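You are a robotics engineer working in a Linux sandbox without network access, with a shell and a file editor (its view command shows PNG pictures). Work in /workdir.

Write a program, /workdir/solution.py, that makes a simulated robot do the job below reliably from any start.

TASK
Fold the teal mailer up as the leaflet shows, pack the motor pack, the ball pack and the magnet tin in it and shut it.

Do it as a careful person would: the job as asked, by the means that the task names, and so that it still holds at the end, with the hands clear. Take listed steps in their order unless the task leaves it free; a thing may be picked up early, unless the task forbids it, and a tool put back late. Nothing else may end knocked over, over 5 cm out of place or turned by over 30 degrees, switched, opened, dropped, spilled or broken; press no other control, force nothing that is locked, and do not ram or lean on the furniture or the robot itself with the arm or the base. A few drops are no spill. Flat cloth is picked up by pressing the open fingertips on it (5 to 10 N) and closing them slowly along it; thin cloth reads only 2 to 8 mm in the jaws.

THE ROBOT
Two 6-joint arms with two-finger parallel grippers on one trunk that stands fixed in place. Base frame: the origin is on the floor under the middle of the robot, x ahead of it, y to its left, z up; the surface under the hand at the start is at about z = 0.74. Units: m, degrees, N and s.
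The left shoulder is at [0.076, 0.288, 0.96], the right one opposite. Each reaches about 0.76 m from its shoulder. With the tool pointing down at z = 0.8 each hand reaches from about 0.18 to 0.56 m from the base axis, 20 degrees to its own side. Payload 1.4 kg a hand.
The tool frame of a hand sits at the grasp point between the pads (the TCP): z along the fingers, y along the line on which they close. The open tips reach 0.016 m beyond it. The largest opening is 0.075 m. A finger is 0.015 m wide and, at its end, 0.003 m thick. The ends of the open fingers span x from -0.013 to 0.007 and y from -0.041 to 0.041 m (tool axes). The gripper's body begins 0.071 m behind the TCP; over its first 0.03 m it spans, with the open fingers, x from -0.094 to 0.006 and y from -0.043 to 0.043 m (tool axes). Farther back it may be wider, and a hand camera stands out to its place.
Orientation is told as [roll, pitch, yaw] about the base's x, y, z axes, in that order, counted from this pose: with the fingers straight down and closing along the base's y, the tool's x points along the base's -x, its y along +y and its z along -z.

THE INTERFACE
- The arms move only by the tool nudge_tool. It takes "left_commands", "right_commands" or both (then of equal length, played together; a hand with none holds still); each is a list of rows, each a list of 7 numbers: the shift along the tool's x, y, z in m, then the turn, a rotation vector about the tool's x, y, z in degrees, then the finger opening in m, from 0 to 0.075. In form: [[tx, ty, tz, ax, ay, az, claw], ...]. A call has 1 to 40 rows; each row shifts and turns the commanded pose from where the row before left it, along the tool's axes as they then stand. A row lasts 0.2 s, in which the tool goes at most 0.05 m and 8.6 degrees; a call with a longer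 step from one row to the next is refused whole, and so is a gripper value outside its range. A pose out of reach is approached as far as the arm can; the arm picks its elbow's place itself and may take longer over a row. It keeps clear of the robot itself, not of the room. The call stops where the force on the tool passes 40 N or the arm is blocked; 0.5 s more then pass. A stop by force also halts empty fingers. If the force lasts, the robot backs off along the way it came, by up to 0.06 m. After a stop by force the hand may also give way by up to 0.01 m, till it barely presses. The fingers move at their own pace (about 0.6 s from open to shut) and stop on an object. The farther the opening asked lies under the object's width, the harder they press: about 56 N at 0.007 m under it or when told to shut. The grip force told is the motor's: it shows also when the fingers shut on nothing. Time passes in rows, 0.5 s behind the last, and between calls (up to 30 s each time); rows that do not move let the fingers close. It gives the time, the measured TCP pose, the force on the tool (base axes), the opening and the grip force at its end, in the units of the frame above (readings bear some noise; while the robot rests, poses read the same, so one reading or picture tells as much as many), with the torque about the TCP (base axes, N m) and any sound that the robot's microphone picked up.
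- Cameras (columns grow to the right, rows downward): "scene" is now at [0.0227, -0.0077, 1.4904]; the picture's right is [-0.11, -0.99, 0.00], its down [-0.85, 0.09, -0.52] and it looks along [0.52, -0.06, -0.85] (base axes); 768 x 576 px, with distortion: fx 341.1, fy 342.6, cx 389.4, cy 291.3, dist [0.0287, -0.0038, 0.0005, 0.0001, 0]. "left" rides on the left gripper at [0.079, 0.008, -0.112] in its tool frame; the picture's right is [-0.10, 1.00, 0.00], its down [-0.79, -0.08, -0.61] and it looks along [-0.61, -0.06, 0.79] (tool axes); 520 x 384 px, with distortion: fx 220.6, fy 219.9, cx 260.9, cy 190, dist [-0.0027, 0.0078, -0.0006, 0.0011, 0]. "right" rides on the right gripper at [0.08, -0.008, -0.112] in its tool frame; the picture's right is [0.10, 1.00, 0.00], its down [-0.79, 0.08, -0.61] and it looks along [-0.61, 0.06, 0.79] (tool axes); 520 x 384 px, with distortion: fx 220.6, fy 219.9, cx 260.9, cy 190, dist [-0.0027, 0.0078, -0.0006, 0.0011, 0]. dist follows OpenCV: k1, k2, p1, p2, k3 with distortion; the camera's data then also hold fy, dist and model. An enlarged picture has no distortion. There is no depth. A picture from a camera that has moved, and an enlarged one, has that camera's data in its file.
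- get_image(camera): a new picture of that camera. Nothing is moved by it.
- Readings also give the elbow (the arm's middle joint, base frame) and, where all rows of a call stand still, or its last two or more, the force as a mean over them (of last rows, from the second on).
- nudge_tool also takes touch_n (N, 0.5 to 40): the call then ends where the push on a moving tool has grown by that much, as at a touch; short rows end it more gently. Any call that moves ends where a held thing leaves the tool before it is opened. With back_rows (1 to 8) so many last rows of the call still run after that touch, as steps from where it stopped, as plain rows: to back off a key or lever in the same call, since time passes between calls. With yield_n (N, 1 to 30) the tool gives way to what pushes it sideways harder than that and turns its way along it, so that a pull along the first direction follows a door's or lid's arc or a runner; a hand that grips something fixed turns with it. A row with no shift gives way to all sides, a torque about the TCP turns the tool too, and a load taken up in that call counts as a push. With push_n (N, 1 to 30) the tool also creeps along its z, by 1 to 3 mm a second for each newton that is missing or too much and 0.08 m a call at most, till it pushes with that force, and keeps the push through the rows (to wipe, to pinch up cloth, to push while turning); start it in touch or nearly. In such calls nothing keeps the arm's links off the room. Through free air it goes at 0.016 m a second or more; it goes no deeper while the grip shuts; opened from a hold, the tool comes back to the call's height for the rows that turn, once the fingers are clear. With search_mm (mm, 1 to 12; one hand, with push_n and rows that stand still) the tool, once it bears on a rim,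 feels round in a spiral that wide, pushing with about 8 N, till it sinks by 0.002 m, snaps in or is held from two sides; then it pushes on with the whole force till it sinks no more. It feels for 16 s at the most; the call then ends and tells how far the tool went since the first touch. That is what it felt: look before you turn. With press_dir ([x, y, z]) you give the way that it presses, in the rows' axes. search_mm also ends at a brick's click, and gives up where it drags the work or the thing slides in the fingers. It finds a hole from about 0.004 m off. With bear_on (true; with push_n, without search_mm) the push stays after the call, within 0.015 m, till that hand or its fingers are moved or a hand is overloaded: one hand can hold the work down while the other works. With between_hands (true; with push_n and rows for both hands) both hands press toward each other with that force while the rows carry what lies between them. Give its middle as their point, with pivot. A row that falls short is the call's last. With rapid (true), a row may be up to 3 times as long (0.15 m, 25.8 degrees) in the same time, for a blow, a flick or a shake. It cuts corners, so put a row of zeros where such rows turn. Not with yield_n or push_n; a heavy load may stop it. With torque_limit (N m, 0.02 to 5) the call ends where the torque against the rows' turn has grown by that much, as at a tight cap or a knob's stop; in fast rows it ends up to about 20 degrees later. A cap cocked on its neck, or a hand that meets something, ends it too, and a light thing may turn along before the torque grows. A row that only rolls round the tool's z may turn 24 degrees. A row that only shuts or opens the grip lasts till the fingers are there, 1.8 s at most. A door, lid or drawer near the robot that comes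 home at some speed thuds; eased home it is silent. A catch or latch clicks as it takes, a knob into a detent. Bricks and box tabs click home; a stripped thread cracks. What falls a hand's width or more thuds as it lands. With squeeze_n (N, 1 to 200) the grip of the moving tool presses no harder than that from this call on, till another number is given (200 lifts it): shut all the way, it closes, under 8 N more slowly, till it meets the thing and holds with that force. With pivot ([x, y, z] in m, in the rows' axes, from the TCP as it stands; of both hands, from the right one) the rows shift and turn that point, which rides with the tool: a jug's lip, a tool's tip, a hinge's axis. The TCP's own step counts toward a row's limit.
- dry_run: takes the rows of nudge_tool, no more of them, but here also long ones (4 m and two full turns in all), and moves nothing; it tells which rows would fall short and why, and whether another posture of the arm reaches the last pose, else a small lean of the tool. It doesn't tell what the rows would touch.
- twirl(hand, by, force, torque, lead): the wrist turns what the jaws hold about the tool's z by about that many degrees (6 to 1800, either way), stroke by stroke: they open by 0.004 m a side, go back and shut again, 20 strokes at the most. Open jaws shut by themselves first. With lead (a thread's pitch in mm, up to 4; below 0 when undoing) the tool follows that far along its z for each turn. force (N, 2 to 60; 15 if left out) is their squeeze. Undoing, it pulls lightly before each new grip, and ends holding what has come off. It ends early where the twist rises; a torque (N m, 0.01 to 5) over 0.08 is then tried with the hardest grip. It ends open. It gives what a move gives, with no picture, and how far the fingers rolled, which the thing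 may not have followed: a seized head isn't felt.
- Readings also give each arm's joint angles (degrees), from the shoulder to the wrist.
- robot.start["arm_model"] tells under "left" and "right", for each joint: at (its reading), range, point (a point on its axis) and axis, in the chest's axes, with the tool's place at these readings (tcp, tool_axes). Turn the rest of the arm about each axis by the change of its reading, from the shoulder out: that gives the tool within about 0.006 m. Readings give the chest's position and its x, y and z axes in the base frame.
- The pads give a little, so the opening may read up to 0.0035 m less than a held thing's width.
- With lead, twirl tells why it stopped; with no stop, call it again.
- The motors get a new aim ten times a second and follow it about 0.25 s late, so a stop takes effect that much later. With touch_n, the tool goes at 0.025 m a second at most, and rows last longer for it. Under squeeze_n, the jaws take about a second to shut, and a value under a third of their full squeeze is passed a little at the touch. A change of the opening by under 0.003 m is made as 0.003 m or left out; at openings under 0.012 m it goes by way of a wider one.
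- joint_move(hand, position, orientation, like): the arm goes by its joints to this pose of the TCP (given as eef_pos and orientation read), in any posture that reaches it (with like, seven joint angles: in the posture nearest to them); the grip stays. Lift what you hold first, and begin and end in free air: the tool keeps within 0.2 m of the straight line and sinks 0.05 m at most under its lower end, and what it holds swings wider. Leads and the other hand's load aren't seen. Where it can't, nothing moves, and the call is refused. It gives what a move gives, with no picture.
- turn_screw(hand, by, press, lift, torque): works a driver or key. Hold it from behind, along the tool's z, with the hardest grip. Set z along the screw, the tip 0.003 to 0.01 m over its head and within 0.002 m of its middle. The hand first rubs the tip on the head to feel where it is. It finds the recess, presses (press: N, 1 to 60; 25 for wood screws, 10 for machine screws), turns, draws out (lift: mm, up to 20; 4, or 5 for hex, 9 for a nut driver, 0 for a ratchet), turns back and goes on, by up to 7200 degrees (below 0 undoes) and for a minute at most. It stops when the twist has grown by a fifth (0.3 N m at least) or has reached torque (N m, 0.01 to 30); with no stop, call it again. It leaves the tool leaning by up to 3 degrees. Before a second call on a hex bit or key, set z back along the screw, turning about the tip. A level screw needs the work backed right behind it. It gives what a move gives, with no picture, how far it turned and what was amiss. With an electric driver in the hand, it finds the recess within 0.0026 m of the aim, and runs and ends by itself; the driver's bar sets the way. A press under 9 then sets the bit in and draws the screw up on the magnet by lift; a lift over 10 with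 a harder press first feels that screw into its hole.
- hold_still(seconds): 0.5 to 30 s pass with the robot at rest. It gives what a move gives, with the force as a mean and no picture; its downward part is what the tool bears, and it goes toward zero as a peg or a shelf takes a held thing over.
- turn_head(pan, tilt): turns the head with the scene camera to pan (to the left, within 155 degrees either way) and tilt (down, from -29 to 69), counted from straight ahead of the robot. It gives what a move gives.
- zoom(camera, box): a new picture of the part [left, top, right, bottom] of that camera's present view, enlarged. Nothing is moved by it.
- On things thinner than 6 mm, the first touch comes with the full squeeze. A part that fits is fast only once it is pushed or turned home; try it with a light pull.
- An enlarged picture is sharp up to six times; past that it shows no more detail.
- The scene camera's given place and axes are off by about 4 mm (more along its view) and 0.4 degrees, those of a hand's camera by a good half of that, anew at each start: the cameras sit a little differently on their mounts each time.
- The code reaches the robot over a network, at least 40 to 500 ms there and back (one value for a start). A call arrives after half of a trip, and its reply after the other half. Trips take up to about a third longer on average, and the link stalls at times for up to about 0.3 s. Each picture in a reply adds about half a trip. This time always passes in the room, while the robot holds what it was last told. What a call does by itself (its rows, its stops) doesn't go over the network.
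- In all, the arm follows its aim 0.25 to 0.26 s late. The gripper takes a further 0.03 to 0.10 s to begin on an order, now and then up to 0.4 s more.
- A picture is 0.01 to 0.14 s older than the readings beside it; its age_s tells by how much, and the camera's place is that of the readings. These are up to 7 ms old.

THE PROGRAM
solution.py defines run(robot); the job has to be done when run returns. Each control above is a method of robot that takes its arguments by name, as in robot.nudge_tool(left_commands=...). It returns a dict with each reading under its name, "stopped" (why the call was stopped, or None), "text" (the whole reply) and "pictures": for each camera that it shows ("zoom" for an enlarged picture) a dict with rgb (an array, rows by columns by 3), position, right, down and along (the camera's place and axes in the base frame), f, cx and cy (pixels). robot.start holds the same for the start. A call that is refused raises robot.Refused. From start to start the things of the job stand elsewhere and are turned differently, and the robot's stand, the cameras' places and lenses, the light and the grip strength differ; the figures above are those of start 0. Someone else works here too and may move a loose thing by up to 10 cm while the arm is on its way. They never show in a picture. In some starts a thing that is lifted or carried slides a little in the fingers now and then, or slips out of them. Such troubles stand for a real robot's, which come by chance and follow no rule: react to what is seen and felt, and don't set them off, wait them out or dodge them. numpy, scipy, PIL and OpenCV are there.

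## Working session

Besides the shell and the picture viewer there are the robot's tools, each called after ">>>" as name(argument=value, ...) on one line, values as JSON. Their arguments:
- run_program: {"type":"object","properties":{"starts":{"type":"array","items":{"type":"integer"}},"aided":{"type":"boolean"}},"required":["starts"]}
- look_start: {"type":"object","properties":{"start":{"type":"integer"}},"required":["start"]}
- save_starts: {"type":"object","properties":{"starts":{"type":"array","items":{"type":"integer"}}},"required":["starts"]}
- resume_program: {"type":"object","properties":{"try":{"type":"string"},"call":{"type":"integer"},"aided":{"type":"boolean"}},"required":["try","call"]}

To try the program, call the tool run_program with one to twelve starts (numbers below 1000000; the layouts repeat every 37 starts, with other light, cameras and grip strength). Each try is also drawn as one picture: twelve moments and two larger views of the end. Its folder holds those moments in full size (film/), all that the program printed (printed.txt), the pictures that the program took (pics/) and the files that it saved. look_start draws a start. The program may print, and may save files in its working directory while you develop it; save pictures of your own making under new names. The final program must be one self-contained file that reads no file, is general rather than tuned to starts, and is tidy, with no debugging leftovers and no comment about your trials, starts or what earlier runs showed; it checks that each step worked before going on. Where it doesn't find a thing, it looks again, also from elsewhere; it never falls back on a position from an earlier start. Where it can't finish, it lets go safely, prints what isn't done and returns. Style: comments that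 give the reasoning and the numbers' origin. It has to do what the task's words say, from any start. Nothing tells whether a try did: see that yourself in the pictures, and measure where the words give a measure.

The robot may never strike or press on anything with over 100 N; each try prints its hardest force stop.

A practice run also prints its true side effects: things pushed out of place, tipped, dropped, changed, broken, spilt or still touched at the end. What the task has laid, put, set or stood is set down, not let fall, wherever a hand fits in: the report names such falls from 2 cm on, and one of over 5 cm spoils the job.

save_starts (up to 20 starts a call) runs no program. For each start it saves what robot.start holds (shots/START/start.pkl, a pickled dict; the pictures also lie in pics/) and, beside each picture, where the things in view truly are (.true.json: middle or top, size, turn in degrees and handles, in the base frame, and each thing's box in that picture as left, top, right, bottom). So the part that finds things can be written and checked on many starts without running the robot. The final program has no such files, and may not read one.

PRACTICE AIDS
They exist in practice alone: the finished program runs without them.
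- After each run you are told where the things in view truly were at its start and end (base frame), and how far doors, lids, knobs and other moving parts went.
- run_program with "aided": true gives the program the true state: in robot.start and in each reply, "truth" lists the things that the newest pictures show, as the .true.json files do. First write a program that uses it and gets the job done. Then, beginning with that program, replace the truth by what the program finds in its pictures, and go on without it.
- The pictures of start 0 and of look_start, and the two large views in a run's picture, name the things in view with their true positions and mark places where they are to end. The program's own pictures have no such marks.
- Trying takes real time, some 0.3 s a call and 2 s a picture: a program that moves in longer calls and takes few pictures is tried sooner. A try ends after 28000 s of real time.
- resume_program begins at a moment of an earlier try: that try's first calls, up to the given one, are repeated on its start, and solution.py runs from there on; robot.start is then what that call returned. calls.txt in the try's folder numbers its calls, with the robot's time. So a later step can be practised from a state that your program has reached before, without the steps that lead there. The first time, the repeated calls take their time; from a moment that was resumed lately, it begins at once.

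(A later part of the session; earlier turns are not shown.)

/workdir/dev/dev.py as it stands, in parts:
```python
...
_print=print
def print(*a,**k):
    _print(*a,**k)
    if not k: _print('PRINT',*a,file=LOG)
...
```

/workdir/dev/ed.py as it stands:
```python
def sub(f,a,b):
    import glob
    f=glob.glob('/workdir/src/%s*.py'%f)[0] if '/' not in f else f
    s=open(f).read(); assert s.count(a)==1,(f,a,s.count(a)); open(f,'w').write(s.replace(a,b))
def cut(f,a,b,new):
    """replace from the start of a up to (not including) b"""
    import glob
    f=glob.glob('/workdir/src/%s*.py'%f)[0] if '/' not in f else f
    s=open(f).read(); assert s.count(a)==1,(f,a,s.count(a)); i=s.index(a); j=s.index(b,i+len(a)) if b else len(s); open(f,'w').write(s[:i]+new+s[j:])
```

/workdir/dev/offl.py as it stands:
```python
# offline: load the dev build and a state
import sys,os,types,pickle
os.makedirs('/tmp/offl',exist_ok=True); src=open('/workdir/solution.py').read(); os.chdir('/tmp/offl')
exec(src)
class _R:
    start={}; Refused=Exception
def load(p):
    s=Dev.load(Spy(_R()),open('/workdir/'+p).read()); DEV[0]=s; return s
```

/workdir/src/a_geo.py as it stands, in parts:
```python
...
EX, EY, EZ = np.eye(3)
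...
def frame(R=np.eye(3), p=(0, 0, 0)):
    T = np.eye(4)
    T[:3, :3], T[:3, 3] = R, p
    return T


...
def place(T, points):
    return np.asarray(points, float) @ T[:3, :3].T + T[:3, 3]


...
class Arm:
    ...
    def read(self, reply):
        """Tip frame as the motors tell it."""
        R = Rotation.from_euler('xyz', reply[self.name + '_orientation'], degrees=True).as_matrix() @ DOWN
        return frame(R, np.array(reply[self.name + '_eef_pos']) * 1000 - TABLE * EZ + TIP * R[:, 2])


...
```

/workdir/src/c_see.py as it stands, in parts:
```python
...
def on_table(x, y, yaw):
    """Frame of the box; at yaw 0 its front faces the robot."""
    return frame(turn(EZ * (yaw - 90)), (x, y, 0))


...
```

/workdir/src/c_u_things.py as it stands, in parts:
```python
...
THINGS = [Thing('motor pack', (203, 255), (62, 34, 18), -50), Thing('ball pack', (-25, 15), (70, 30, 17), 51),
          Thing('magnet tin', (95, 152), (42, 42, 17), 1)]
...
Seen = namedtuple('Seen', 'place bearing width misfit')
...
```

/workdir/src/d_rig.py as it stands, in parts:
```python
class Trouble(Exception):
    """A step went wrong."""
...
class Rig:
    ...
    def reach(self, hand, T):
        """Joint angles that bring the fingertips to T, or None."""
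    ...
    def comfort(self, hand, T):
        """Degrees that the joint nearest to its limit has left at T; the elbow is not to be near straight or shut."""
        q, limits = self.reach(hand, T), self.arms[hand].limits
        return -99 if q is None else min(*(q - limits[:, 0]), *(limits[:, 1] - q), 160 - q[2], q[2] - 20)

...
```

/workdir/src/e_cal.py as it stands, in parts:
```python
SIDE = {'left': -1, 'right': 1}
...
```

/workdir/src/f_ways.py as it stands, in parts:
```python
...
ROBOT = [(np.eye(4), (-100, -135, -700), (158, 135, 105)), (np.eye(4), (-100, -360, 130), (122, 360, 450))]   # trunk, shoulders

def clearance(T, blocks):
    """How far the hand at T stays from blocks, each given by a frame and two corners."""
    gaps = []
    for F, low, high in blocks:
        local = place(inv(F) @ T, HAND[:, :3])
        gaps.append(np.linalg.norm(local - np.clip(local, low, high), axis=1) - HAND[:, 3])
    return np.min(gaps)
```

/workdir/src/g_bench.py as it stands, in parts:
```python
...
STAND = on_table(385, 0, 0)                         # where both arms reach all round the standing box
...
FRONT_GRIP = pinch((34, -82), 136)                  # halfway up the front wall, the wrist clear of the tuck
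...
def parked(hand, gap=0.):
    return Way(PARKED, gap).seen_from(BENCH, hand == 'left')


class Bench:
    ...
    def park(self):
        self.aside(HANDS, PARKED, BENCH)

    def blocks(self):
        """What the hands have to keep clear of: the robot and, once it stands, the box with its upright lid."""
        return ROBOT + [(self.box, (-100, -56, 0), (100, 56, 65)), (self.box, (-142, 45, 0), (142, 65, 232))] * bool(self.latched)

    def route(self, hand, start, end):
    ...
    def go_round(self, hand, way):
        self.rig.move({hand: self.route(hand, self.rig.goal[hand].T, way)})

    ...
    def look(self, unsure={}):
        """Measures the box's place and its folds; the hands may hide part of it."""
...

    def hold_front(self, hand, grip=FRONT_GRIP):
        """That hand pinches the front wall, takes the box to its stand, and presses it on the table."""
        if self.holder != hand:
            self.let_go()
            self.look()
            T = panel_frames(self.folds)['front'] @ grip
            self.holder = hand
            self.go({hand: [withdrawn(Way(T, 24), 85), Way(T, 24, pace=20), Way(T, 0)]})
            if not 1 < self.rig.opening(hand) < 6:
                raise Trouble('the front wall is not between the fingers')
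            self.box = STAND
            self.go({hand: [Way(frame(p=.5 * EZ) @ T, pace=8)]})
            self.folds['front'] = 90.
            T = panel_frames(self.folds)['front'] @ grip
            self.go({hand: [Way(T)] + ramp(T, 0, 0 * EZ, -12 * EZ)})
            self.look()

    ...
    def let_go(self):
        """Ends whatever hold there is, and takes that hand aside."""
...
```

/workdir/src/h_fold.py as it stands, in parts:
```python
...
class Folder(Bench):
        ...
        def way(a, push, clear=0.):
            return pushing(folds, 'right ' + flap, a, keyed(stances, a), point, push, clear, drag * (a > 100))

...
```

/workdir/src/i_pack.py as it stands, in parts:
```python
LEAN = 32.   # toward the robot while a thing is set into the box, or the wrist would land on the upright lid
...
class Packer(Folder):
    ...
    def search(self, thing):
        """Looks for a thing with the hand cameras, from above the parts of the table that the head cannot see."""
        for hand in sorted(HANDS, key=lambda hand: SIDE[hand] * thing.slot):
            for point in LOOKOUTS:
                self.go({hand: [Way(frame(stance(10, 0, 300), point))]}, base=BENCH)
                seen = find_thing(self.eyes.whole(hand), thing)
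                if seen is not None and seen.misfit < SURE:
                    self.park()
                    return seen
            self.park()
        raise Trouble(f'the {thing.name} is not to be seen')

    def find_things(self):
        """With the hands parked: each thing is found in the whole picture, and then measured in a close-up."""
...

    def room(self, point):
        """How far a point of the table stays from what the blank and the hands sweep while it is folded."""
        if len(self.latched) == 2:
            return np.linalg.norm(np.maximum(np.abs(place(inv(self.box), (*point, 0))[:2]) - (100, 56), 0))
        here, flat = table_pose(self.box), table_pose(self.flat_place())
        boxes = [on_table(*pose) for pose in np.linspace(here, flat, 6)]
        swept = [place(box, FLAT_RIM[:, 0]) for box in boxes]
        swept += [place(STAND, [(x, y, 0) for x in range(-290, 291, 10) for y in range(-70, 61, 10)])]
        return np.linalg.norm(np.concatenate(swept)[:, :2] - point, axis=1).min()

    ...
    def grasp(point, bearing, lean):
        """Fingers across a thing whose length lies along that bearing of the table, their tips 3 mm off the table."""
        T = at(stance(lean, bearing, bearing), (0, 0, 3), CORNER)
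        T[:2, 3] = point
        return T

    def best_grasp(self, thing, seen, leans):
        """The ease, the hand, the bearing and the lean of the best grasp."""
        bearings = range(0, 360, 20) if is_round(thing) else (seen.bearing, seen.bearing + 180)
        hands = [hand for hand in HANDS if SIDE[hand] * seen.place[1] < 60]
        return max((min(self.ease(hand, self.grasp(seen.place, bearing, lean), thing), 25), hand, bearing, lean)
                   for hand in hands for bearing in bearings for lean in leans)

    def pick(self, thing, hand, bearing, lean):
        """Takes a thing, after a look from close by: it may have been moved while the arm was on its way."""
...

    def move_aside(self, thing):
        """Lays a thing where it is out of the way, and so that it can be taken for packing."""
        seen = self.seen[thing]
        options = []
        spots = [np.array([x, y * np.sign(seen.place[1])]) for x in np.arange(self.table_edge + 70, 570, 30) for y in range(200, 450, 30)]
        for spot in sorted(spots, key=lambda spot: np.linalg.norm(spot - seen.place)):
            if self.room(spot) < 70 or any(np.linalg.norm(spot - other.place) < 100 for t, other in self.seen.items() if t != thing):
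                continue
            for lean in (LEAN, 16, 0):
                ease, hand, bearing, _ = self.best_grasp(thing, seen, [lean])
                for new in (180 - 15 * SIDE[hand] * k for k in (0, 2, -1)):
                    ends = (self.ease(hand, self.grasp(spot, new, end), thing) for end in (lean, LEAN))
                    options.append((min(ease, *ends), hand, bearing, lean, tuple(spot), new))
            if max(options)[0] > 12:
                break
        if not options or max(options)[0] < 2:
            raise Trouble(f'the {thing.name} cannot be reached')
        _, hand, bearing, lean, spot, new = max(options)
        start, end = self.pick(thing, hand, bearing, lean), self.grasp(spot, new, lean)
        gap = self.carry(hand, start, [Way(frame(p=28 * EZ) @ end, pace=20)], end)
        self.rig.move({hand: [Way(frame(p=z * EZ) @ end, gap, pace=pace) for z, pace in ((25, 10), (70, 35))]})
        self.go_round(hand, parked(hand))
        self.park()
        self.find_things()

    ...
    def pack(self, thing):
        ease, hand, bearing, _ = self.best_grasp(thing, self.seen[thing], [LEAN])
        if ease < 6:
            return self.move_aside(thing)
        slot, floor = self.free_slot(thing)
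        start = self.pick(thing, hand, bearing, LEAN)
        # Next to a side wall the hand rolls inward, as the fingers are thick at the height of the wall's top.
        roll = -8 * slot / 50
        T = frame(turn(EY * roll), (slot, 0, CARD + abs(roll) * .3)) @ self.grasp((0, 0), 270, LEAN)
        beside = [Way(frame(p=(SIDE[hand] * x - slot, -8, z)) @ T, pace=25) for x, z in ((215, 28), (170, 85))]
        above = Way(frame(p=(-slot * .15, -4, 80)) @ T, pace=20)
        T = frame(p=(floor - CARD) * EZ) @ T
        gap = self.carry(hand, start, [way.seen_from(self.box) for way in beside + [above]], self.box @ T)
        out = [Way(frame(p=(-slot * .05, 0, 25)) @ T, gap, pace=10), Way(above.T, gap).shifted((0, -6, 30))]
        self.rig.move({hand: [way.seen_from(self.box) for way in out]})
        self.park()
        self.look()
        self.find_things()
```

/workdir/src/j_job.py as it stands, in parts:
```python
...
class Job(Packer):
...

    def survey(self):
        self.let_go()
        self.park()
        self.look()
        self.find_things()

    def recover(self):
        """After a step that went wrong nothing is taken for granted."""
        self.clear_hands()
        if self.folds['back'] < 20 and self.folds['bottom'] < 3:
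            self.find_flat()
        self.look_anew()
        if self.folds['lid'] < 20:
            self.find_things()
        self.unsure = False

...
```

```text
truly, parts that move: teal mailer left front ear turns from 90 (shut) to 0 (open) degrees: -0 at the start, -43.6 to 148.7 on the way, 89.5 at the end; teal mailer front wall turns from 90 (shut) to 0 (open) degrees: 0 at the start, 0 to 152.2 on the way, 89.2 at the end; teal mailer left outer wall turns from 90 (shut) to 0 (open) degrees: -0 at the start, -0.1 to 90 on the way, 89.6 at the end; teal mailer left wall top turns from 90 (shut) to 0 (open) degrees: 0 at the start, -0.7 to 98.2 on the way, 80.6 at the end; teal mailer left inner wall turns from 90 (shut) to 0 (open) degrees: 0 at the start, 0 to 110.4 on the way, 98.7 at the end; teal mailer right inner wall turns from 90 (shut) to 0 (open) degrees: 0 at the start, 0 to 108.9 on the way, 97.8 at the end; teal mailer right front ear turns from 90 (shut) to 0 (open) degrees: -0 at the start, -43.6 to 149.1 on the way, 89.5 at the end; teal mailer right wall top turns from 90 (shut) to 0 (open) degrees: 0 at the start, -0.4 to 98.3 on the way, 81.5 at the end
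Trying to clear the table: the magnet tin is not where it was
Trying to pack the ball pack: the ball pack is not where it was
DONE

start 57: the program ran to its end; ended at 812 s after 317 calls; force stops 0; side effects: none; picture: runs/082_start57/film.png
truly, at the start (base frame, m): teal mailer middle [0.492, -0.158, 0.741], turned -98.0 degrees; motor pack middle [0.459, 0.225, 0.749], turned -79.0 degrees; teal mailer inside top [0.496, -0.159, 0.743], turned -98.0 degrees; ball pack middle [0.532, 0.261, 0.748], turned -106.0 degrees; magnet tin middle [0.528, -0.401, 0.748], turned 134.0 degrees; teal mailer right front ear middle [0.392, -0.264, 0.741], turned to -0.0 degrees (shut 90.0, open 0.0); teal mailer front wall middle [0.407, -0.147, 0.741], turned to 0.0 degrees (shut 90.0, open 0.0); teal mailer right outer wall middle [0.474, -0.287, 0.741], turned to -0.0 degrees (shut 90.0, open 0.0); teal mailer right wall top middle [0.469, -0.322, 0.741], turned to 0.0 degrees (shut 90.0, open 0.0); teal mailer left front ear middle [0.425, -0.029, 0.741], turned to -0.0 degrees (shut 90.0, open 0.0); teal mailer right inner wall middle [0.465, -0.355, 0.741], turned to 0.0 degrees (shut 90.0, open 0.0); teal mailer right back ear middle [0.559, -0.287, 0.741], turned to 0.0 degrees (shut 90.0, open 0.0); teal mailer back wall middle [0.577, -0.17, 0.741], turned to -0.0 degrees (shut 90.0, open 0.0); teal mailer left outer wall middle [0.51, -0.029, 0.741], turned to -0.0 degrees (shut 90.0, open 0.0); teal mailer left wall top middle [0.514, 0.005, 0.741], turned to 0.0 degrees (shut 90.0, open 0.0); teal mailer left back ear middle [0.591, -0.052, 0.741], turned to 0.0 degrees (shut 90.0, open 0.0)
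truly, at the end (base frame, m): teal mailer middle [0.381, 0.0, 0.741], turned -90.0 degrees; ball pack middle [0.379, -0.051, 0.751], turned -180.0 degrees; teal mailer left wall top middle [0.381, 0.096, 0.805], turned to 82.5 degrees (shut 90.0, open 0.0); teal mailer right wall top middle [0.38, -0.095, 0.805], turned to 81.7 degrees (shut 90.0, open 0.0); teal mailer left outer wall middle [0.381, 0.099, 0.773], turned to 89.6 degrees (shut 90.0, open 0.0); teal mailer right outer wall middle [0.38, -0.098, 0.773], turned to 89.6 degrees (shut 90.0, open 0.0); teal mailer left front ear middle [0.35, 0.096, 0.772], turned to 89.5 degrees (shut 90.0, open 0.0); teal mailer left lid wing middle [0.382, 0.088, 0.779], turned to 89.1 degrees (shut 90.0, open 0.0); teal mailer left inner wall middle [0.381, 0.092, 0.774], turned to 96.8 degrees (shut 90.0, open 0.0); teal mailer right inner wall middle [0.38, -0.091, 0.775], turned to 97.5 degrees (shut 90.0, open 0.0); teal mailer right front ear middle [0.35, -0.095, 0.772], turned to 89.5 degrees (shut 90.0, open 0.0); teal mailer right lid wing middle [0.382, -0.086, 0.779], turned to 92.3 degrees (shut 90.0, open 0.0); teal mailer lid middle [0.381, 0.0, 0.802], turned to 91.4 degrees (shut 90.0, open 0.0); teal mailer front wall middle [0.326, 0.0, 0.773], turned to 89.3 degrees (shut 90.0, open 0.0); teal mailer tuck flap middle [0.329, 0.0, 0.772], turned to 88.2 degrees (shut 90.0, open 0.0); teal mailer back wall middle [0.434, 0.0, 0.773], turned to 91.1 degrees (shut 90.0, open 0.0)
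truly, parts that move: teal mailer right front ear turns from 90 (shut) to 0 (open) degrees: -0 at the start, -36.4 to 150.5 on the way, 89.5 at the end; teal mailer front wall turns from 90 (shut) to 0 (open) degrees: 0 at the start, 0 to 150.4 on the way, 89.3 at the end; teal mailer right outer wall turns from 90 (shut) to 0 (open) degrees: -0 at the start, -0.1 to 90.4 on the way, 89.6 at the end; teal mailer right wall top turns from 90 (shut) to 0 (open) degrees: 0 at the start, -0.5 to 99.1 on the way, 81.7 at the end; teal mailer left front ear turns from 90 (shut) to 0 (open) degrees: -0 at the start, -36.4 to 153.7 on the way, 89.5 at the end; teal mailer right inner wall turns from 90 (shut) to 0 (open) degrees: 0 at the start, 0 to 111.8 on the way, 97.5 at the end; teal mailer right back ear turns from 90 (shut) to 0 (open) degrees: 0 at the start, -49.1 to 149.2 on the way, 89.5 at the end; teal mailer back wall turns from 90 (shut) to 0 (open) degrees: -0 at the start, -0 to 153.5 on the way, 91.1 at the end
Trying to clear the table: stopped in row 23 (left hand): the held thing left the tool; the commanded pose is now the measured one
DONE
```

```bash
cd /workdir; dev/sm 082 | cut -c1-520
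```

```text
== 082_start37
Cal0 CleTab40 LayMaiStr53 LayMaiStr61 RaiBot69 Fro78 StaBac89 StaFro100 RigBacEar106 RigBacEar117 RigFroEar121 LefBacEar125 LefBacEar138 LefFroEar142 StrBac146 LefSid159 cc RigSid178 cc FinThi203 Mot213 Bal226 MagTin239 {moto [-51.   3.] -1 m2.6 ball [48.  6.] 0 m4.2 magn [-0. -0.] -4 m0.2} RigWin252 LefWin262 CreTuc276 ShuLid284 [TK 37/48] Non300 
   END #300 real 668 s
== 082_start40
Cal0 CleTab40 CleTab53 LayMaiStr66 LayMaiStr74 RaiBot81 RaiBot89 Fro96 StaBac107 [F 75/68] StaFro118 SetMaiPla124 RigBacEar131 RigBacEar135 RigFroEar139 LefBacEar143 LefBacEar156 LefFroEar160 StrBac164 LefSid177 cc RigSid196 cc FinThi217 Mot227 Bal240 MagTin253 {moto [-49.   4.] -1 m2.5 ball [49.  7.] 1 m3.8 magn [-0. -3.] 4 m0.3} RigWin266 LefWin276 CreTuc290 ShuLid298 Non314 
   END #314 real 653 s
== 082_start41
Cal0 CleTab40 LayMaiStr53 LayMaiStr61 RaiBot69 Fro78 StaBac89 StaFro100 RigBacEar106 RigBacEar117 RigFroEar121 LefBacEar125 LefBacEar138 LefFroEar142 StrBac146 LefSid159 cc RigSid178 cc FinThi199 Mot209 Bal222 
   PRINT Trying to pack the ball pack: the ball pack cannot be reached
 TakSto222 Bal234 
   PRINT Trying to pack the ball pack: the ball pack cannot be reached
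 TakSto234 Bal246 Bal259 MagTin272 {moto [-50.   3.] 1 m2.5 ball [49.  5.] 0 m3.2 magn [ 1. -1.] 1 m0.4} RigWin285 LefWin295 CreTuc309 ShuLid317 [TK 38/48] Non333 
   END #333 real 804 s
== 082_start46
Cal0 CleTab40 LayMaiStr53 LayMaiStr61 LayMaiStr68 RaiBot76 Fro85 StaBac96 [F 75/68] StaFro107 RigBacEar113 RigBacEar124 RigFroEar128 LefBacEar132 LefBacEar145 LefFroEar149 StrBac153 LefSid166 cc RigSid185 cc FinThi206 Mot216 Bal229 Bal242 MagTin255 {moto [-51.   3.] -1 m2.1 ball [49.  5.] 1 m3.4 magn [-0.  1.] 2 m0.2} RigWin268 LefWin278 CreTuc292 ShuLid300 Non316 
   END #316 real 671 s
== 082_start48
Cal0 CleTab40 LayMaiStr53 LayMaiStr61 LayMaiStr68 RaiBot76 Fro85 StaBac96 [F 76/69] StaFro107 RigBacEar113 RigBacEar124 RigFroEar128 LefBacEar132 LefBacEar145 LefFroEar149 StrBac153 LefSid166 cc RigSid185 cc FinThi206 Mot216 Bal229 MagTin242 {moto [-48.   4.] -0 m2.0 ball [51.  5.] 2 m2.9 magn [ 0. -1.] 4 m0.3} RigWin255 LefWin265 CreTuc279 ShuLid287 [TK 37/47] Non303 
   END #303 real 664 s
== 082_start49
Cal0 CleTab40 LayMaiStr53 LayMaiStr61 LayMaiStr69 RaiBot75 RaiBot83 Fro90 StaBac101 [F 76/68] StaFro112 RigBacEar118 RigBacEar129 RigFroEar133 LefBacEar137 LefBacEar150 LefFroEar154 StrBac158 LefSid171 cc RigSid190 
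   !! 204 stopped in row 6 (right hand): the held thing left the tool; the commanded pose is now the measured one
 cc FinThi214 Mot225 Bal238 MagTin251 {moto [-49.   3.] -1 m2.4 ball [49.  6.] -0 m3.1 magn [ 3. -0.] 2 m0.3} RigWin264 LefWin274 CreTuc288 ShuLid296 [TK 38/48] Non312 
   END #312 real 695 s
== 082_start50
Cal0 LayMaiStr40 LayMaiStr48 LayMaiStr56 RaiBot64 Fro73 StaBac84 StaFro95 RigBacEar101 RigBacEar112 RigFroEar116 LefBacEar120 LefBacEar133 LefFroEar137 StrBac141 LefSid154 cc RigSid173 cc FinThi194 Mot204 
   PRINT Trying to pack the motor pack: the motor pack is not between the fingers
 TakSto208 Mot221 Bal234 MagTin247 {moto [-50.   3.] -1 m2.5 ball [50.  5.] 0 m3.7 magn [0. 1.] 2 m0.2} RigWin260 LefWin270 CreTuc284 ShuLid292 [TK 38/49] Non308 
   END #308 real 719 s
== 082_start51
Cal0 CleTab40 LayMaiStr53 LayMaiStr61 RaiBot68 Fro77 StaBac88 StaFro99 RigBacEar105 RigBacEar116 RigFroEar120 LefBacEar124 LefBacEar137 LefFroEar141 StrBac145 LefSid158 cc RigSid177 cc FinThi198 Mot208 Bal221 MagTin234 {moto [-53.   3.] 0 m2.0 ball [47.  5.] 2 m2.7 magn [ 1. -3.] 1 m0.5} RigWin247 LefWin257 CreTuc271 ShuLid279 Non295 
   END #295 real 670 s
== 082_start53
Cal0 CleTab40 CleTab53 LayMaiStr66 LayMaiStr74 RaiBot82 Fro91 StaBac102 StaFro113 SetMaiPla119 RigBacEar126 RigBacEar130 RigFroEar134 LefBacEar138 LefBacEar151 LefFroEar155 StrBac159 LefSid172 cc RigSid191 cc FinThi212 Mot222 Bal235 MagTin248 {moto [-51.   4.] 0 m2.3 ball [49.  5.] 1 m3.0 magn [ 0. -2.] 0 m0.2} RigWin261 LefWin271 CreTuc285 ShuLid293 [TK 38/49] Non309 
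   END #309 real 709 s
== 082_start54
Cal0 LayMaiStr40 LayMaiStr48 RaiBot56 Fro65 StaBac76 StaFro87 SetMaiPla93 RigBacEar100 RigBacEar104 RigFroEar108 LefBacEar112 LefBacEar125 LefFroEar129 StrBac133 LefSid146 cc RigSid165 cc FinThi186 Mot196 Bal209 MagTin222 {moto [-51.   4.] 1 m2.3 ball [47.  6.] 2 m3.9 magn [-0. -1.] 2 m0.4} RigWin235 LefWin245 CreTuc259 ShuLid267 Non283 
   END #283 real 620 s
== 082_start55
Cal0 CleTab40 
   PRINT Trying to clear the table: the magnet tin is not where it was
 TakSto42 CleTab65 LayMaiStr78 LayMaiStr86 RaiBot93 RaiBot101 Fro108 StaBac119 [F 74/67] StaFro130 RigBacEar136 RigBacEar147 RigFroEar151 LefBacEar155 LefBacEar168 LefFroEar172 StrBac176 LefSid189 cc RigSid212 cc FinThi233 Mot243 Bal256 
   PRINT Trying to pack the ball pack: the ball pack is not where it was
 TakSto258 Bal271 MagTin284 {moto [-52.   3.] -1 m2.3 ball [49.  5.] 0 m3.4 magn [-1. -3.] -2 m0.3} RigWin297 LefWin307 CreTuc321 ShuLid329 Non345 
   END #345 real 733 s
== 082_start57
Cal0 CleTab40 
   !! 45 stopped in row 23 (left hand): the held thing left the tool; the commanded pose is now the measured one
   PRINT Trying to clear the table: stopped in row 23 (left hand): the held thing left the tool; the commanded pose is now the measured one
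 TakSto45 CleTab61 LayMaiStr74 LayMaiStr82 RaiBot90 Fro99 StaBac110 StaFro121 RigBacEar127 RigBacEar138 RigFroEar142 LefBacEar146 LefBacEar159 LefFroEar163 StrBac167 LefSid180 cc RigSid199 cc FinThi220 Mot230 Bal243 MagTin256 {moto [-49.   4.] -1 m2.1 ball [51.  5.] 2 m3.6 magn [-1. -3.] -2 m0.4} RigWin269 LefWin279 CreTuc293 ShuLid301 Non317 
   END #317 real 708 s
```

```bash
cd /workdir; grep -E "things|STEP (clear|take|pack the b)|PRINT" runs/082_start55/log.txt | cut -c1-190 | head -14; cat > /tmp/t4.py <<'E'
exec(open('/workdir/dev/offl.py').read())
s=load('runs/082_start41/s222.state'); thing=THINGS[1]; seen=s.seen[thing]; print(seen)
for lean in (32,24,16,8,0,-8,-16):
    for b in (seen.bearing,seen.bearing+180):
        T=s.grasp(seen.place,b,lean); q=s.rig.reach('left',T)
        print(lean,round(b),round(clearance(T,s.blocks())),round(s.rig.comfort('left',T)),round(s.rig.comfort('left',frame(p=70*EZ)@T)),None if q is None else q.round())
E
python3 /tmp/t4.py
```

```text
  things moto [370. 360.] 85 m0.9 d[ 0. -4.] | ball [482. 412.] 159 m0.7 d[ 2. -5.] | magn [ 434. -228.] 176 m0.4 d[-5. -3.] packed 
STEP clear the table #40 t=37
PRINT Trying to clear the table: the magnet tin is not where it was
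STEP take stock #42 t=45
  things moto [370. 360.] 85 m0.9 d[ 0. -4.] | ball [482. 412.] 159 m0.7 d[ 2. -5.] | magn [ 377. -239.] 1 m0.5 d[-6. -2.] packed 
STEP clear the table #65 t=60
  things moto [370. 360.] 85 m0.9 d[ 0. -4.] | ball [482. 412.] 159 m0.7 d[ 2. -5.] | magn [ 383. -378.] 178 m0.5 d[-7. -3.] packed 
STEP find the things #233 t=558
  things moto [370. 359.] 85 m0.9 d[ 0. -3.] | ball [483. 412.] 159 m0.7 d[ 1. -5.] | magn [ 383. -378.] 177 m0.5 d[-7. -3.] packed 
  things ball [483. 418.] 175 m4.2 d[  1. -11.] | magn [ 383. -378.] 178 m0.5 d[-7. -3.] packed moto [-52.   3.] -0 m2.1
STEP pack the ball pack #256 t=591
PRINT Trying to pack the ball pack: the ball pack is not where it was
STEP take stock #258 t=595
  things ball [483. 412.] 159 m0.7 d[ 1. -5.] | magn [ 383. -378.] 178 m0.5 d[-7. -3.] packed moto [-52.   3.] -1 m2.1
Seen(place=array([582.1, 211.6]), bearing=np.float64(28.939342040357978), width=30, misfit=np.float64(0.6926278855990446))
32 29 114 -99 -99 None
32 209 -23 58 53 [ 13.  55.  78.  24. 109.  37.]
24 29 98 -99 -99 None
24 209 -12 46 40 [ 11.  60.  66.  37. 103.  37.]
16 29 83 -99 -99 None
16 209 2 29 20 [ 9. 68. 49. 52. 98. 37.]
8 29 69 -99 -99 None
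8 209 18 -99 -99 None
0 29 56 -99 -99 None
0 209 36 -99 -99 None
-8 29 33 -99 -99 None
-8 209 56 -99 -99 None
-16 29 9 -99 -99 None
-16 209 77 -99 -99 None
```

```bash
cd /workdir; cat > /tmp/t5.py <<'E'
exec(open('/workdir/dev/offl.py').read())
from multiprocessing import Pool
s=load('runs/082_start41/s222.state'); thing=THINGS[1]; s.seen={}
def f(a):
    x,y,dy,leans=a; s.box=on_table(385,dy,0)
    return sum(s.best_grasp(thing,Seen(np.array([x,y]),b,30,0),leans)[0]>=2 for b in range(0,180,20))
xs=range(620,250,-40); ys=range(460,110,-30)
with Pool(8) as p:
    R=[p.map(f,[(x,y,dy,l) for x in xs for y in ys]) for dy,l in ((0,(32,16,0)),(0,(32,24,16,8,0,-8,-16)),(-80,(32,16,0)))]
_print('    ',*('%d'%(y//10) for y in ys))
for i,x in enumerate(xs): _print(x,'  |  '.join(' '.join('%2d'%v for v in r[i*len(ys):(i+1)*len(ys)]) for r in R))
E
nproc; time python3 /tmp/t5.py; grep -h "things" runs/0[78]*/log.txt | grep -o "moto \[ *[0-9]*\. *[0-9]*\.\] [0-9]*" | awk '!s[$0]++' | wc -l; for r in 073_start11 076_start43 082_start50; do grep -h "things" runs/$r/log.txt | grep -o "things moto \[[^]]*\] [0-9]*" | uniq | head -4 | paste -sd' '; done
```

```text
2
Still running in the background as job /tmp/bash_jobs.1000/dadc9644aaf1 (pid 11305).
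```

```bash
kill -- -$(cat /tmp/bash_jobs.1000/dadc9644aaf1/pid); cd /workdir; sed -i 's/Pool(8)/Pool(2)/; s/range(0,180,20)/range(0,180,30)/; s/xs=range(620,250,-40); ys=range(460,110,-30)/xs=range(610,440,-40); ys=range(380,110,-50)/' /tmp/t5.py; time OMP_NUM_THREADS=1 OPENBLAS_NUM_THREADS=1 timeout 500 python3 /tmp/t5.py;  for r in 073_start11 076_start43 082_start50; do grep -h "things" runs/$r/log.txt | grep -o "things moto \[[^]]*\] [0-9]*" | uniq | head -4 | paste -sd' '; done
```

```text
     38 33 28 23 18 13
610  4  5  5  5  4  3  |   4  5  5  5  4  3  |   4  5  5  5  4  4
570  6  6  6  6  5  3  |   6  6  6  6  5  4  |   6  6  6  6  6  4
530  6  6  6  6  5  4  |   6  6  6  6  5  4  |   6  6  6  6  6  5
490  6  6  6  6  4  0  |   6  6  6  6  5  0  |   6  6  6  6  6  6
450  6  6  6  6  2  0  |   6  6  6  6  3  0  |   6  6  6  6  6  6
things moto [442. 242.] 116 things moto [459. 321.] 119 things moto [481. 349.] 29
things moto [336. 276.] 1 things moto [356. 379.] 166 things moto [266. 373.] 169 things moto [326. 439.] 166
things moto [438. 359.] 13 things moto [439. 359.] 13 things moto [470. 270.] 11
real	2m2.051s
user	3m43.519s
sys	0m0.125s
```

```bash
cd /workdir; python3 - <<'E'
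exec(open('/workdir/dev/ed.py').read())
cut('i_','''    def move_aside(self, thing):''','''        start, end = self.pick(thing, hand, bearing, lean), self.grasp(spot''','''    def way_aside(self, thing):
        """The nearest free spot from which a thing can be taken for packing, and the way to get it there: the ease,
        the hand, the grasp's bearing and lean, the spot, and the bearing there."""
        seen = self.seen[thing]
        grasps = [self.best_grasp(thing, seen, [lean]) for lean in (LEAN, 16, 0)]
        spots = [(x, y * np.sign(seen.place[1])) for x in np.arange(self.table_edge + 70, 570, 30) for y in range(200, 450, 30)]
        best = (-np.inf,)
        for spot in sorted(spots, key=lambda spot: np.linalg.norm(spot - seen.place)):
            if self.room(spot) < 70 or any(np.linalg.norm(spot - other.place) < 100 for t, other in self.seen.items() if t != thing):
                continue
            for ease, hand, bearing, lean in grasps:
                for new in (180 - 15 * SIDE[hand] * k for k in (0, 2, -1)):
                    ends = (self.ease(hand, self.grasp(spot, new, end), thing) for end in (lean, LEAN))
                    best = max(best, (min(ease, *ends), hand, bearing, lean, spot, new))
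            if best[0] >= min(12, max(grasps)[0]):
                break
        return best

    def move_aside(self, thing):
        """Lays a thing where it is out of the way. If the lid keeps the hand from it, the box first makes room."""
        ease, *way = self.way_aside(thing)
        if ease < 5 and self.latched:
            hand = 'left' if self.seen[thing].place[1] > 0 else 'right'
            self.hold_front(hand, stand=frame(p=SIDE[hand] * 90 * EY) @ STAND)
            self.survey()
            ease, *way = self.way_aside(thing)
        if ease < 2:
            raise Trouble(f'the {thing.name} cannot be reached')
        hand, bearing, lean, spot, new = way
''')
cut('j_','''    def survey(self):''','''    def recover(self):''','')
sub('i_','''    def room(self, point):''','''    def survey(self):
        self.let_go()
        self.park()
        self.look()
        self.find_things()

    def room(self, point):''')
sub('i_','''        self.go_round(hand, parked(hand))
        self.park()
        self.find_things()''','''        self.go_round(hand, parked(hand))
        self.park()
        self.find_things()''')
sub('i_','''        self.park()
        self.look()
        self.find_things()
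''' + '' if False else '''for way in out]})
        self.park()
        self.look()
        self.find_things()''','''for way in out]})
        self.survey()''')
sub('g_','def hold_front(self, hand, grip=FRONT_GRIP):','def hold_front(self, hand, grip=FRONT_GRIP, stand=STAND):')
sub('g_','            self.box = STAND\n','            self.box = stand\n')
E
sed -n '/def way_aside/,/def free_slot/p' src/i_pack.py; ./mk runs/082_start41/s222.state 'right wing'
```

```text
    def way_aside(self, thing):
        """The nearest free spot from which a thing can be taken for packing, and the way to get it there: the ease,
        the hand, the grasp's bearing and lean, the spot, and the bearing there."""
        seen = self.seen[thing]
        grasps = [self.best_grasp(thing, seen, [lean]) for lean in (LEAN, 16, 0)]
        spots = [(x, y * np.sign(seen.place[1])) for x in np.arange(self.table_edge + 70, 570, 30) for y in range(200, 450, 30)]
        best = (-np.inf,)
        for spot in sorted(spots, key=lambda spot: np.linalg.norm(spot - seen.place)):
            if self.room(spot) < 70 or any(np.linalg.norm(spot - other.place) < 100 for t, other in self.seen.items() if t != thing):
                continue
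            for ease, hand, bearing, lean in grasps:
                for new in (180 - 15 * SIDE[hand] * k for k in (0, 2, -1)):
                    ends = (self.ease(hand, self.grasp(spot, new, end), thing) for end in (lean, LEAN))
                    best = max(best, (min(ease, *ends), hand, bearing, lean, spot, new))
            if best[0] >= min(12, max(grasps)[0]):
                break
        return best

    def move_aside(self, thing):
        """Lays a thing where it is out of the way. If the lid keeps the hand from it, the box first makes room."""
        ease, *way = self.way_aside(thing)
        if ease < 5 and self.latched:
            hand = 'left' if self.seen[thing].place[1] > 0 else 'right'
            self.hold_front(hand, stand=frame(p=SIDE[hand] * 90 * EY) @ STAND)
            self.survey()
            ease, *way = self.way_aside(thing)
        if ease < 2:
            raise Trouble(f'the {thing.name} cannot be reached')
        hand, bearing, lean, spot, new = way
        start, end = self.pick(thing, hand, bearing, lean), self.grasp(spot, new, lean)
        gap = self.carry(hand, start, [Way(frame(p=28 * EZ) @ end, pace=20)], end)
        self.rig.move({hand: [Way(frame(p=z * EZ) @ end, gap, pace=pace) for z, pace in ((25, 10), (70, 35))]})
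        self.go_round(hand, parked(hand))
        self.park()
        self.find_things()

    def free_slot(self, thing):
```

>>> resume_program(try="082_start41", call=222, aided=true)

```text
start 41: the program ran to its end; ended at 848 s after 270 calls; force stops 0; side effects: none; picture: runs/083_start41/film.png
truly, at the start (base frame, m): teal mailer middle [0.412, -0.024, 0.741], turned -104.0 degrees; motor pack middle [0.461, 0.246, 0.749], turned 147.0 degrees; teal mailer inside top [0.416, -0.025, 0.743], turned -104.0 degrees; ball pack middle [0.581, 0.216, 0.748], turned -151.0 degrees; magnet tin middle [0.507, -0.452, 0.748], turned -129.0 degrees; teal mailer left front ear middle [0.359, 0.111, 0.741], turned to -0.0 degrees (shut 90.0, open 0.0); teal mailer front wall middle [0.33, -0.004, 0.741], turned to 0.0 degrees (shut 90.0, open 0.0); teal mailer left outer wall middle [0.443, 0.102, 0.741], turned to -0.0 degrees (shut 90.0, open 0.0); teal mailer right front ear middle [0.302, -0.119, 0.741], turned to -0.0 degrees (shut 90.0, open 0.0); teal mailer left wall top middle [0.452, 0.136, 0.741], turned to 0.0 degrees (shut 90.0, open 0.0); teal mailer right wall top middle [0.373, -0.184, 0.741], turned to 0.0 degrees (shut 90.0, open 0.0); teal mailer right inner wall middle [0.365, -0.217, 0.741], turned to 0.0 degrees (shut 90.0, open 0.0); teal mailer right outer wall middle [0.381, -0.15, 0.741], turned to -0.0 degrees (shut 90.0, open 0.0); teal mailer left inner wall middle [0.46, 0.169, 0.741], turned to 0.0 degrees (shut 90.0, open 0.0); teal mailer left back ear middle [0.522, 0.071, 0.741], turned to 0.0 degrees (shut 90.0, open 0.0); teal mailer right back ear middle [0.466, -0.16, 0.741], turned to 0.0 degrees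 (shut 90.0, open 0.0)
truly, at the end (base frame, m): teal mailer middle [0.387, 0.002, 0.741], turned -89.0 degrees; motor pack middle [0.386, 0.051, 0.752], turned -178.0 degrees; teal mailer inside top [0.391, 0.002, 0.743], turned -89.0 degrees; ball pack middle [0.541, 0.203, 0.748], turned -149.0 degrees; magnet tin middle [0.507, -0.452, 0.748], turned -129.0 degrees; teal mailer right lid wing middle [0.444, -0.108, 0.857], turned to 0.1 degrees (shut 90.0, open 0.0); teal mailer left lid wing middle [0.44, 0.113, 0.857], turned to 0.1 degrees (shut 90.0, open 0.0); teal mailer right wall top middle [0.389, -0.094, 0.805], turned to 82.7 degrees (shut 90.0, open 0.0); teal mailer left wall top middle [0.386, 0.097, 0.805], turned to 81.9 degrees (shut 90.0, open 0.0); teal mailer right outer wall middle [0.389, -0.097, 0.773], turned to 89.6 degrees (shut 90.0, open 0.0); teal mailer left outer wall middle [0.386, 0.1, 0.773], turned to 89.6 degrees (shut 90.0, open 0.0); teal mailer right inner wall middle [0.388, -0.09, 0.774], turned to 96.6 degrees (shut 90.0, open 0.0); teal mailer left inner wall middle [0.386, 0.093, 0.774], turned to 97.3 degrees (shut 90.0, open 0.0); teal mailer tuck flap middle [0.443, 0.002, 0.937], turned to 0.7 degrees (shut 90.0, open 0.0); teal mailer lid middle [0.442, 0.002, 0.857], turned to -0.3 degrees (shut 90.0, open 0.0); teal mailer front wall middle [0.333, 0.001, 0.773], turned to 90.2 degrees (shut 90.0, open 0.0)
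truly, parts that move: teal mailer left front ear turns from 90 (shut) to 0 (open) degrees: -0 at the start, -46 to 149.3 on the way, 89.5 at the end; teal mailer front wall turns from 90 (shut) to 0 (open) degrees: 0 at the start, -1 to 152.9 on the way, 90.2 at the end; teal mailer left outer wall turns from 90 (shut) to 0 (open) degrees: -0 at the start, -0.3 to 90 on the way, 89.6 at the end; teal mailer right front ear turns from 90 (shut) to 0 (open) degrees: -0 at the start, -46 to 145.6 on the way, 89.5 at the end; teal mailer left wall top turns from 90 (shut) to 0 (open) degrees: 0 at the start, -0.7 to 98.8 on the way, 81.9 at the end; teal mailer right wall top turns from 90 (shut) to 0 (open) degrees: 0 at the start, -0.4 to 98.2 on the way, 82.7 at the end; teal mailer right inner wall turns from 90 (shut) to 0 (open) degrees: 0 at the start, 0 to 106.4 on the way, 96.6 at the end; teal mailer right outer wall turns from 90 (shut) to 0 (open) degrees: -0 at the start, -0.1 to 89.8 on the way, 89.6 at the end
ecent call last):
  File "solution.py", line 1896, in run
    (exp if 'exp' in globals() else Job.work)(s); print('DONE')
    ~~~~~~~~~~~~~~~~~~~~~~~~~~~~~~~~~~~~~~~~~^^^
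  File "solution.py", line 1798, in work
    raise Trouble(f'could not {name}')
<run_path>.Trouble: could not pack the ball pack
```

```bash
cd /workdir; W=190 dev/lg 083_start41 | grep -vE "let_go|park" | head -40
```

```text
STEP take stock #222 t=522
back_out:1188 #223 | l [380 -88 211] e[0.5 1.3 0.2] f[0 0 0]
go_round:1055 #224 | l [380 -88 211] e[0. 1.6 0.6] f[0 0 -1]
back_out:1188 #225 | r [381 -85 207] e[1. -0.5 -0.9] f[0 0 2]
go_round:1055 #226 | r [381 -84 208] e[0.9 -0.1 -1.7] f[0 0 4]
  ~283/321 #230 box [386.7 -0.8 -0.5] true-est [-0.7 2.8 0.5] tilt 0 F 88 B 89
  things ball [582. 212.] 29 m0.8 d[-1.  4.] | magn [ 503. -457.] 2 m0.4 d[4. 5.] packed moto [-50.   2.] -0 m2.2
STEP pack the ball pack #234 t=528
  ~281/320 #235 box [386.7 -0.8 -0.5] true-est [-0.7 2.8 0.5] tilt 0 F 88 B 89
hold_front:1146 #236 | l [34 -56 30] e[0.2 -0.7 0.7] f[-2 0 -3] g2.3
hold_front:1150 #237 | l [34 -56 31] e[-0.1 -0.8 0.8] f[-1 1 -2] g2.3
hold_front:1153 #238 | l [35 -53 28] e[1.2 0.7 -1.6] f[-1 0 -13] g2.3
  ~215/237 #239 box [387.6 -91.4 0.1] true-est [0.4 3.4 -0.1] tilt 0 F 89 B 89
survey:1573 #244 | l [472 -87 210] e[0.1 0.3 -0.3] f[0 0 1] | r [288 -87 210] e[-0.3 0.9 -0.3] f[0 0 0]
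  ~284/329 #245 box [387.7 -91.1 0.2] true-est [0.3 3.1 0.8] tilt 0 F 89 B 89
  things ball [582. 212.] 29 m0.8 d[-1.  4.] | magn [ 503. -457.] 2 m0.4 d[4. 5.] packed moto [-50.   3.] 2 m2.4
go_round:1055 #250 | l [303 195 67] e[0.5 -0.2 1. ] f[0 1 -1] g55.8
pick:1619 #252 | l [302 198 7] e[-0.1 0.2 0.9] f[0 1 -1] g55.8
pick:1620 #253 | l [303 198 7] e[0.3 0.2 0.7] f[0 1 -1] g29.4
set_down:1629 #254 | l [290 157 7] e[-0.2 -0.3 1.6] f[1 1 -3] g29.4
set_down:1636 #255 | l [290 158 6] e[-0.4 0.7 1.1] f[0 1 -1] g37.3
move_aside:1683 #256 | l [291 157 75] e[0. 0.2 -1.3] f[0 0 2] g37.3
go_round:1055 #257 | l [471 -86 210] e[-0.5 0.5 -0.1] f[0 0 0]
move_aside:1685 #258 | l [471 -86 210] e[-0.4 0.4 -0.2] f[0 0 0] | r [288 -88 210] e[-0.3 0.8 -0.2] f[0 0 0]
  things ball [542. 200.] 30 m0.7 d[-1.  4.] | magn [ 503. -457.] 2 m0.4 d[4. 5.] packed moto [-50.   3.] 2 m2.4
STEP set the mailer in place #262 t=565
  ~284/329 #263 box [387.8 -91. 0.2] true-est [0.2 3. 0.8] tilt 0 F 89 B 89
hold_front:1146 #264 | l [34 -54 30] e[-0. 0.2 0.3] f[0 0 -1] g2.3
hold_front:1150 #265 | l [33 -56 29] e[-1.5 -0.9 -0.7] f[3 0 4] g2.3
hold_front:1153 #266 | l [35 -55 27] e[1.2 -0.7 -2.7] f[1 0 -10] g2.3
  ~212/248 #267 box [386.5 -1.3 -0.1] true-est [-0.5 3.3 0.1] tilt 0 F 89 B 89
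STEP find the things #267 t=576
survey:1573 #272 | l [381 -87 210] e[0.2 -0.5 -0.1] f[0 0 -1] | r [378 -85 210] e[-0.4 0.8 -0.2] f[0 0 0]
  ~286/329 #273 box [386.8 -1.2 0. ] true-est [-0.8 3.2 -0. ] tilt 0 F 89 B 89
  things ball [542. 200.] 30 m0.7 d[-1.  4.] | magn [ 503. -457.] 2 m0.4 d[4. 5.] packed moto [-50.   3.] 0 m2.4
STEP pack the ball pack #277 t=583
  ~286/330 #278 box [386.9 -1.2 0. ] true-est [-0.9 3.2 -0. ] tilt 0 F 89 B 89
hold_front:1146 #279 | l [34 -55 30] e[-0.3 -0.6 0.1] f[0 -1 0] g2.3
hold_front:1150 #280 | l [34 -55 31] e[0. -1. 0.9] f[-2 0 -3] g2.3
hold_front:1153 #281 | l [35 -54 28] e[1.4 -0.3 -1.7] f[-1 -1 -13] g2.3
```

```bash
cd /workdir; python3 - <<'E'
exec(open('/workdir/dev/ed.py').read())
sub('g_','''        """What the hands have to keep clear of: the robot and, once it stands, the box with its upright lid."""
        return ROBOT + [(self.box, (-100, -56, 0), (100, 56, 65)), (self.box, (-142, 45, 0), (142, 65, 232))] * bool(self.latched)
''','''        """What the hands have to keep clear of: the robot and, once it stands, the box."""
        return ROBOT + standing(self.box) * bool(self.latched)
''')
sub('f_','''def clearance(T, blocks):''','''def standing(box):
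    """Blocks that cover the box and its upright lid with the wings."""
    return [(box, (-100, -56, 0), (100, 56, 65)), (box, (-142, 45, 0), (142, 65, 232))]


def clearance(T, blocks):''')
sub('i_','''                    ends = (self.ease(hand, self.grasp(spot, new, end), thing) for end in (lean, LEAN))
                    best = max(best, (min(ease, *ends), hand, bearing, lean, spot, new))''','''                    laid, taken = (self.grasp(spot, new, end) for end in (lean, LEAN))
                    least = min(ease, self.ease(hand, laid, thing), self.ease(hand, taken, thing), clearance(taken, standing(STAND)))
                    best = max(best, (least, hand, bearing, lean, spot, new))''')
E
./mk runs/082_start41/s222.state 'right wing'
```

```text
(no output)
```

>>> resume_program(try="082_start41", call=222, aided=true)

```text
start 41: the program ran to its end; ended at 627 s after 81 calls; force stops 0; side effects: none; picture: runs/084_start41/film.png
truly, at the start (base frame, m): teal mailer middle [0.412, -0.024, 0.741], turned -104.0 degrees; motor pack middle [0.461, 0.246, 0.749], turned 147.0 degrees; teal mailer inside top [0.416, -0.025, 0.743], turned -104.0 degrees; ball pack middle [0.581, 0.216, 0.748], turned -151.0 degrees; magnet tin middle [0.507, -0.452, 0.748], turned -129.0 degrees; teal mailer left front ear middle [0.359, 0.111, 0.741], turned to -0.0 degrees (shut 90.0, open 0.0); teal mailer front wall middle [0.33, -0.004, 0.741], turned to 0.0 degrees (shut 90.0, open 0.0); teal mailer left outer wall middle [0.443, 0.102, 0.741], turned to -0.0 degrees (shut 90.0, open 0.0); teal mailer right front ear middle [0.302, -0.119, 0.741], turned to -0.0 degrees (shut 90.0, open 0.0); teal mailer left wall top middle [0.452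, 0.136, 0.741], turned to 0.0 degrees (shut 90.0, open 0.0); teal mailer right wall top middle [0.373, -0.184, 0.741], turned to 0.0 degrees (shut 90.0, open 0.0); teal mailer right inner wall middle [0.365, -0.217, 0.741], turned to 0.0 degrees (shut 90.0, open 0.0); teal mailer right outer wall middle [0.381, -0.15, 0.741], turned to -0.0 degrees (shut 90.0, open 0.0); teal mailer left inner wall middle [0.46, 0.169, 0.741], turned to 0.0 degrees (shut 90.0, open 0.0); teal mailer left back ear middle [0.522, 0.071, 0.741], turned to 0.0 degrees (shut 90.0, open 0.0); teal mailer right back ear middle [0.466, -0.16, 0.741], turned to 0.0 degrees (shut 90.0, open 0.0)
truly, at the end (base frame, m): teal mailer middle [0.386, 0.002, 0.741], turned -89.0 degrees; motor pack middle [0.384, 0.052, 0.752], turned -178.0 degrees; teal mailer inside top [0.39, 0.002, 0.743], turned -89.0 degrees; ball pack middle [0.386, -0.048, 0.751], turned -180.0 degrees; magnet tin middle [0.386, 0.002, 0.751], turned 172.0 degrees; teal mailer right lid wing middle [0.442, -0.108, 0.857], turned to 0.1 degrees (shut 90.0, open 0.0); teal mailer left lid wing middle [0.44, 0.113, 0.857], turned to 0.1 degrees (shut 90.0, open 0.0); teal mailer right wall top middle [0.387, -0.093, 0.805], turned to 82.6 degrees (shut 90.0, open 0.0); teal mailer left wall top middle [0.385, 0.097, 0.805], turned to 81.9 degrees (shut 90.0, open 0.0); teal mailer right front ear middle [0.357, -0.093, 0.772], turned to 89.5 degrees (shut 90.0, open 0.0); teal mailer left front ear middle [0.355, 0.097, 0.772], turned to 89.5 degrees (shut 90.0, open 0.0); teal mailer right outer wall middle [0.387, -0.097, 0.773], turned to 89.6 degrees (shut 90.0, open 0.0); teal mailer left outer wall middle [0.385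, 0.101, 0.773], turned to 89.6 degrees (shut 90.0, open 0.0); teal mailer right inner wall middle [0.387, -0.089, 0.774], turned to 96.7 degrees (shut 90.0, open 0.0); teal mailer left inner wall middle [0.385, 0.093, 0.774], turned to 97.4 degrees (shut 90.0, open 0.0); teal mailer tuck flap middle [0.441, 0.003, 0.937], turned to 0.7 degrees (shut 90.0, open 0.0)
truly, parts that move: teal mailer left front ear turns from 90 (shut) to 0 (open) degrees: -0 at the start, -0 to 89.5 on the way, 89.5 at the end; teal mailer front wall turns from 90 (shut) to 0 (open) degrees: 0 at the start, 0 to 90.1 on the way, 90.1 at the end; teal mailer left outer wall turns from 90 (shut) to 0 (open) degrees: -0 at the start, -0 to 89.6 on the way, 89.6 at the end; teal mailer right front ear turns from 90 (shut) to 0 (open) degrees: -0 at the start, -0 to 89.5 on the way, 89.5 at the end; teal mailer left wall top turns from 90 (shut) to 0 (open) degrees: 0 at the start, 0 to 81.9 on the way, 81.9 at the end; teal mailer right wall top turns from 90 (shut) to 0 (open) degrees: 0 at the start, 0 to 82.6 on the way, 82.6 at the end; teal mailer right inner wall turns from 90 (shut) to 0 (open) degrees: 0 at the start, 0 to 96.7 on the way, 96.7 at the end; teal mailer right outer wall turns from 90 (shut) to 0 (open) degrees: -0 at the start, -0 to 89.6 on the way, 89.6 at the end
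DONE
```

```bash
cd /workdir; dev/sm 084; grep things runs/084_start41/log.txt | cut -c1-150
```

```text
== 084_start41
TakSto222 Bal234 SetMaiPla262 FinThi267 Bal277 MagTin290 {moto [-51.   2.] 1 m2.8 ball [50.  6.] 0 m3.8 magn [ 0. -1.] 2 m0.4} RigWin303 
   END #303 real 70 s
  things ball [582. 212.] 29 m0.8 d[-1.  4.] | magn [ 503. -457.] 2 m0.4 d[4. 5.] packed moto [-50.   3.] -0 m2.3
  things ball [582. 212.] 29 m0.8 d[-1.  4.] | magn [ 503. -457.] 2 m0.4 d[4. 5.] packed moto [-50.   2.] 2 m2.5
  things ball [541. 200.] 166 m0.8 d[-2.  5.] | magn [ 503. -457.] 2 m0.4 d[4. 5.] packed moto [-50.   2.] 2 m2.5
STEP find the things #267 t=577
  things ball [541. 200.] 166 m0.8 d[-2.  5.] | magn [ 503. -457.] 2 m0.4 d[4. 5.] packed moto [-51.   2.] 1 m2.7
  things magn [ 503. -457.] 1 m0.4 d[4. 5.] packed moto [-51.   2.] 1 m2.8 ball [50.  5.] 1 m3.7
  things  packed moto [-51.   2.] 1 m2.8 ball [50.  6.] 0 m3.8 magn [ 0. -1.] 2 m0.4
```

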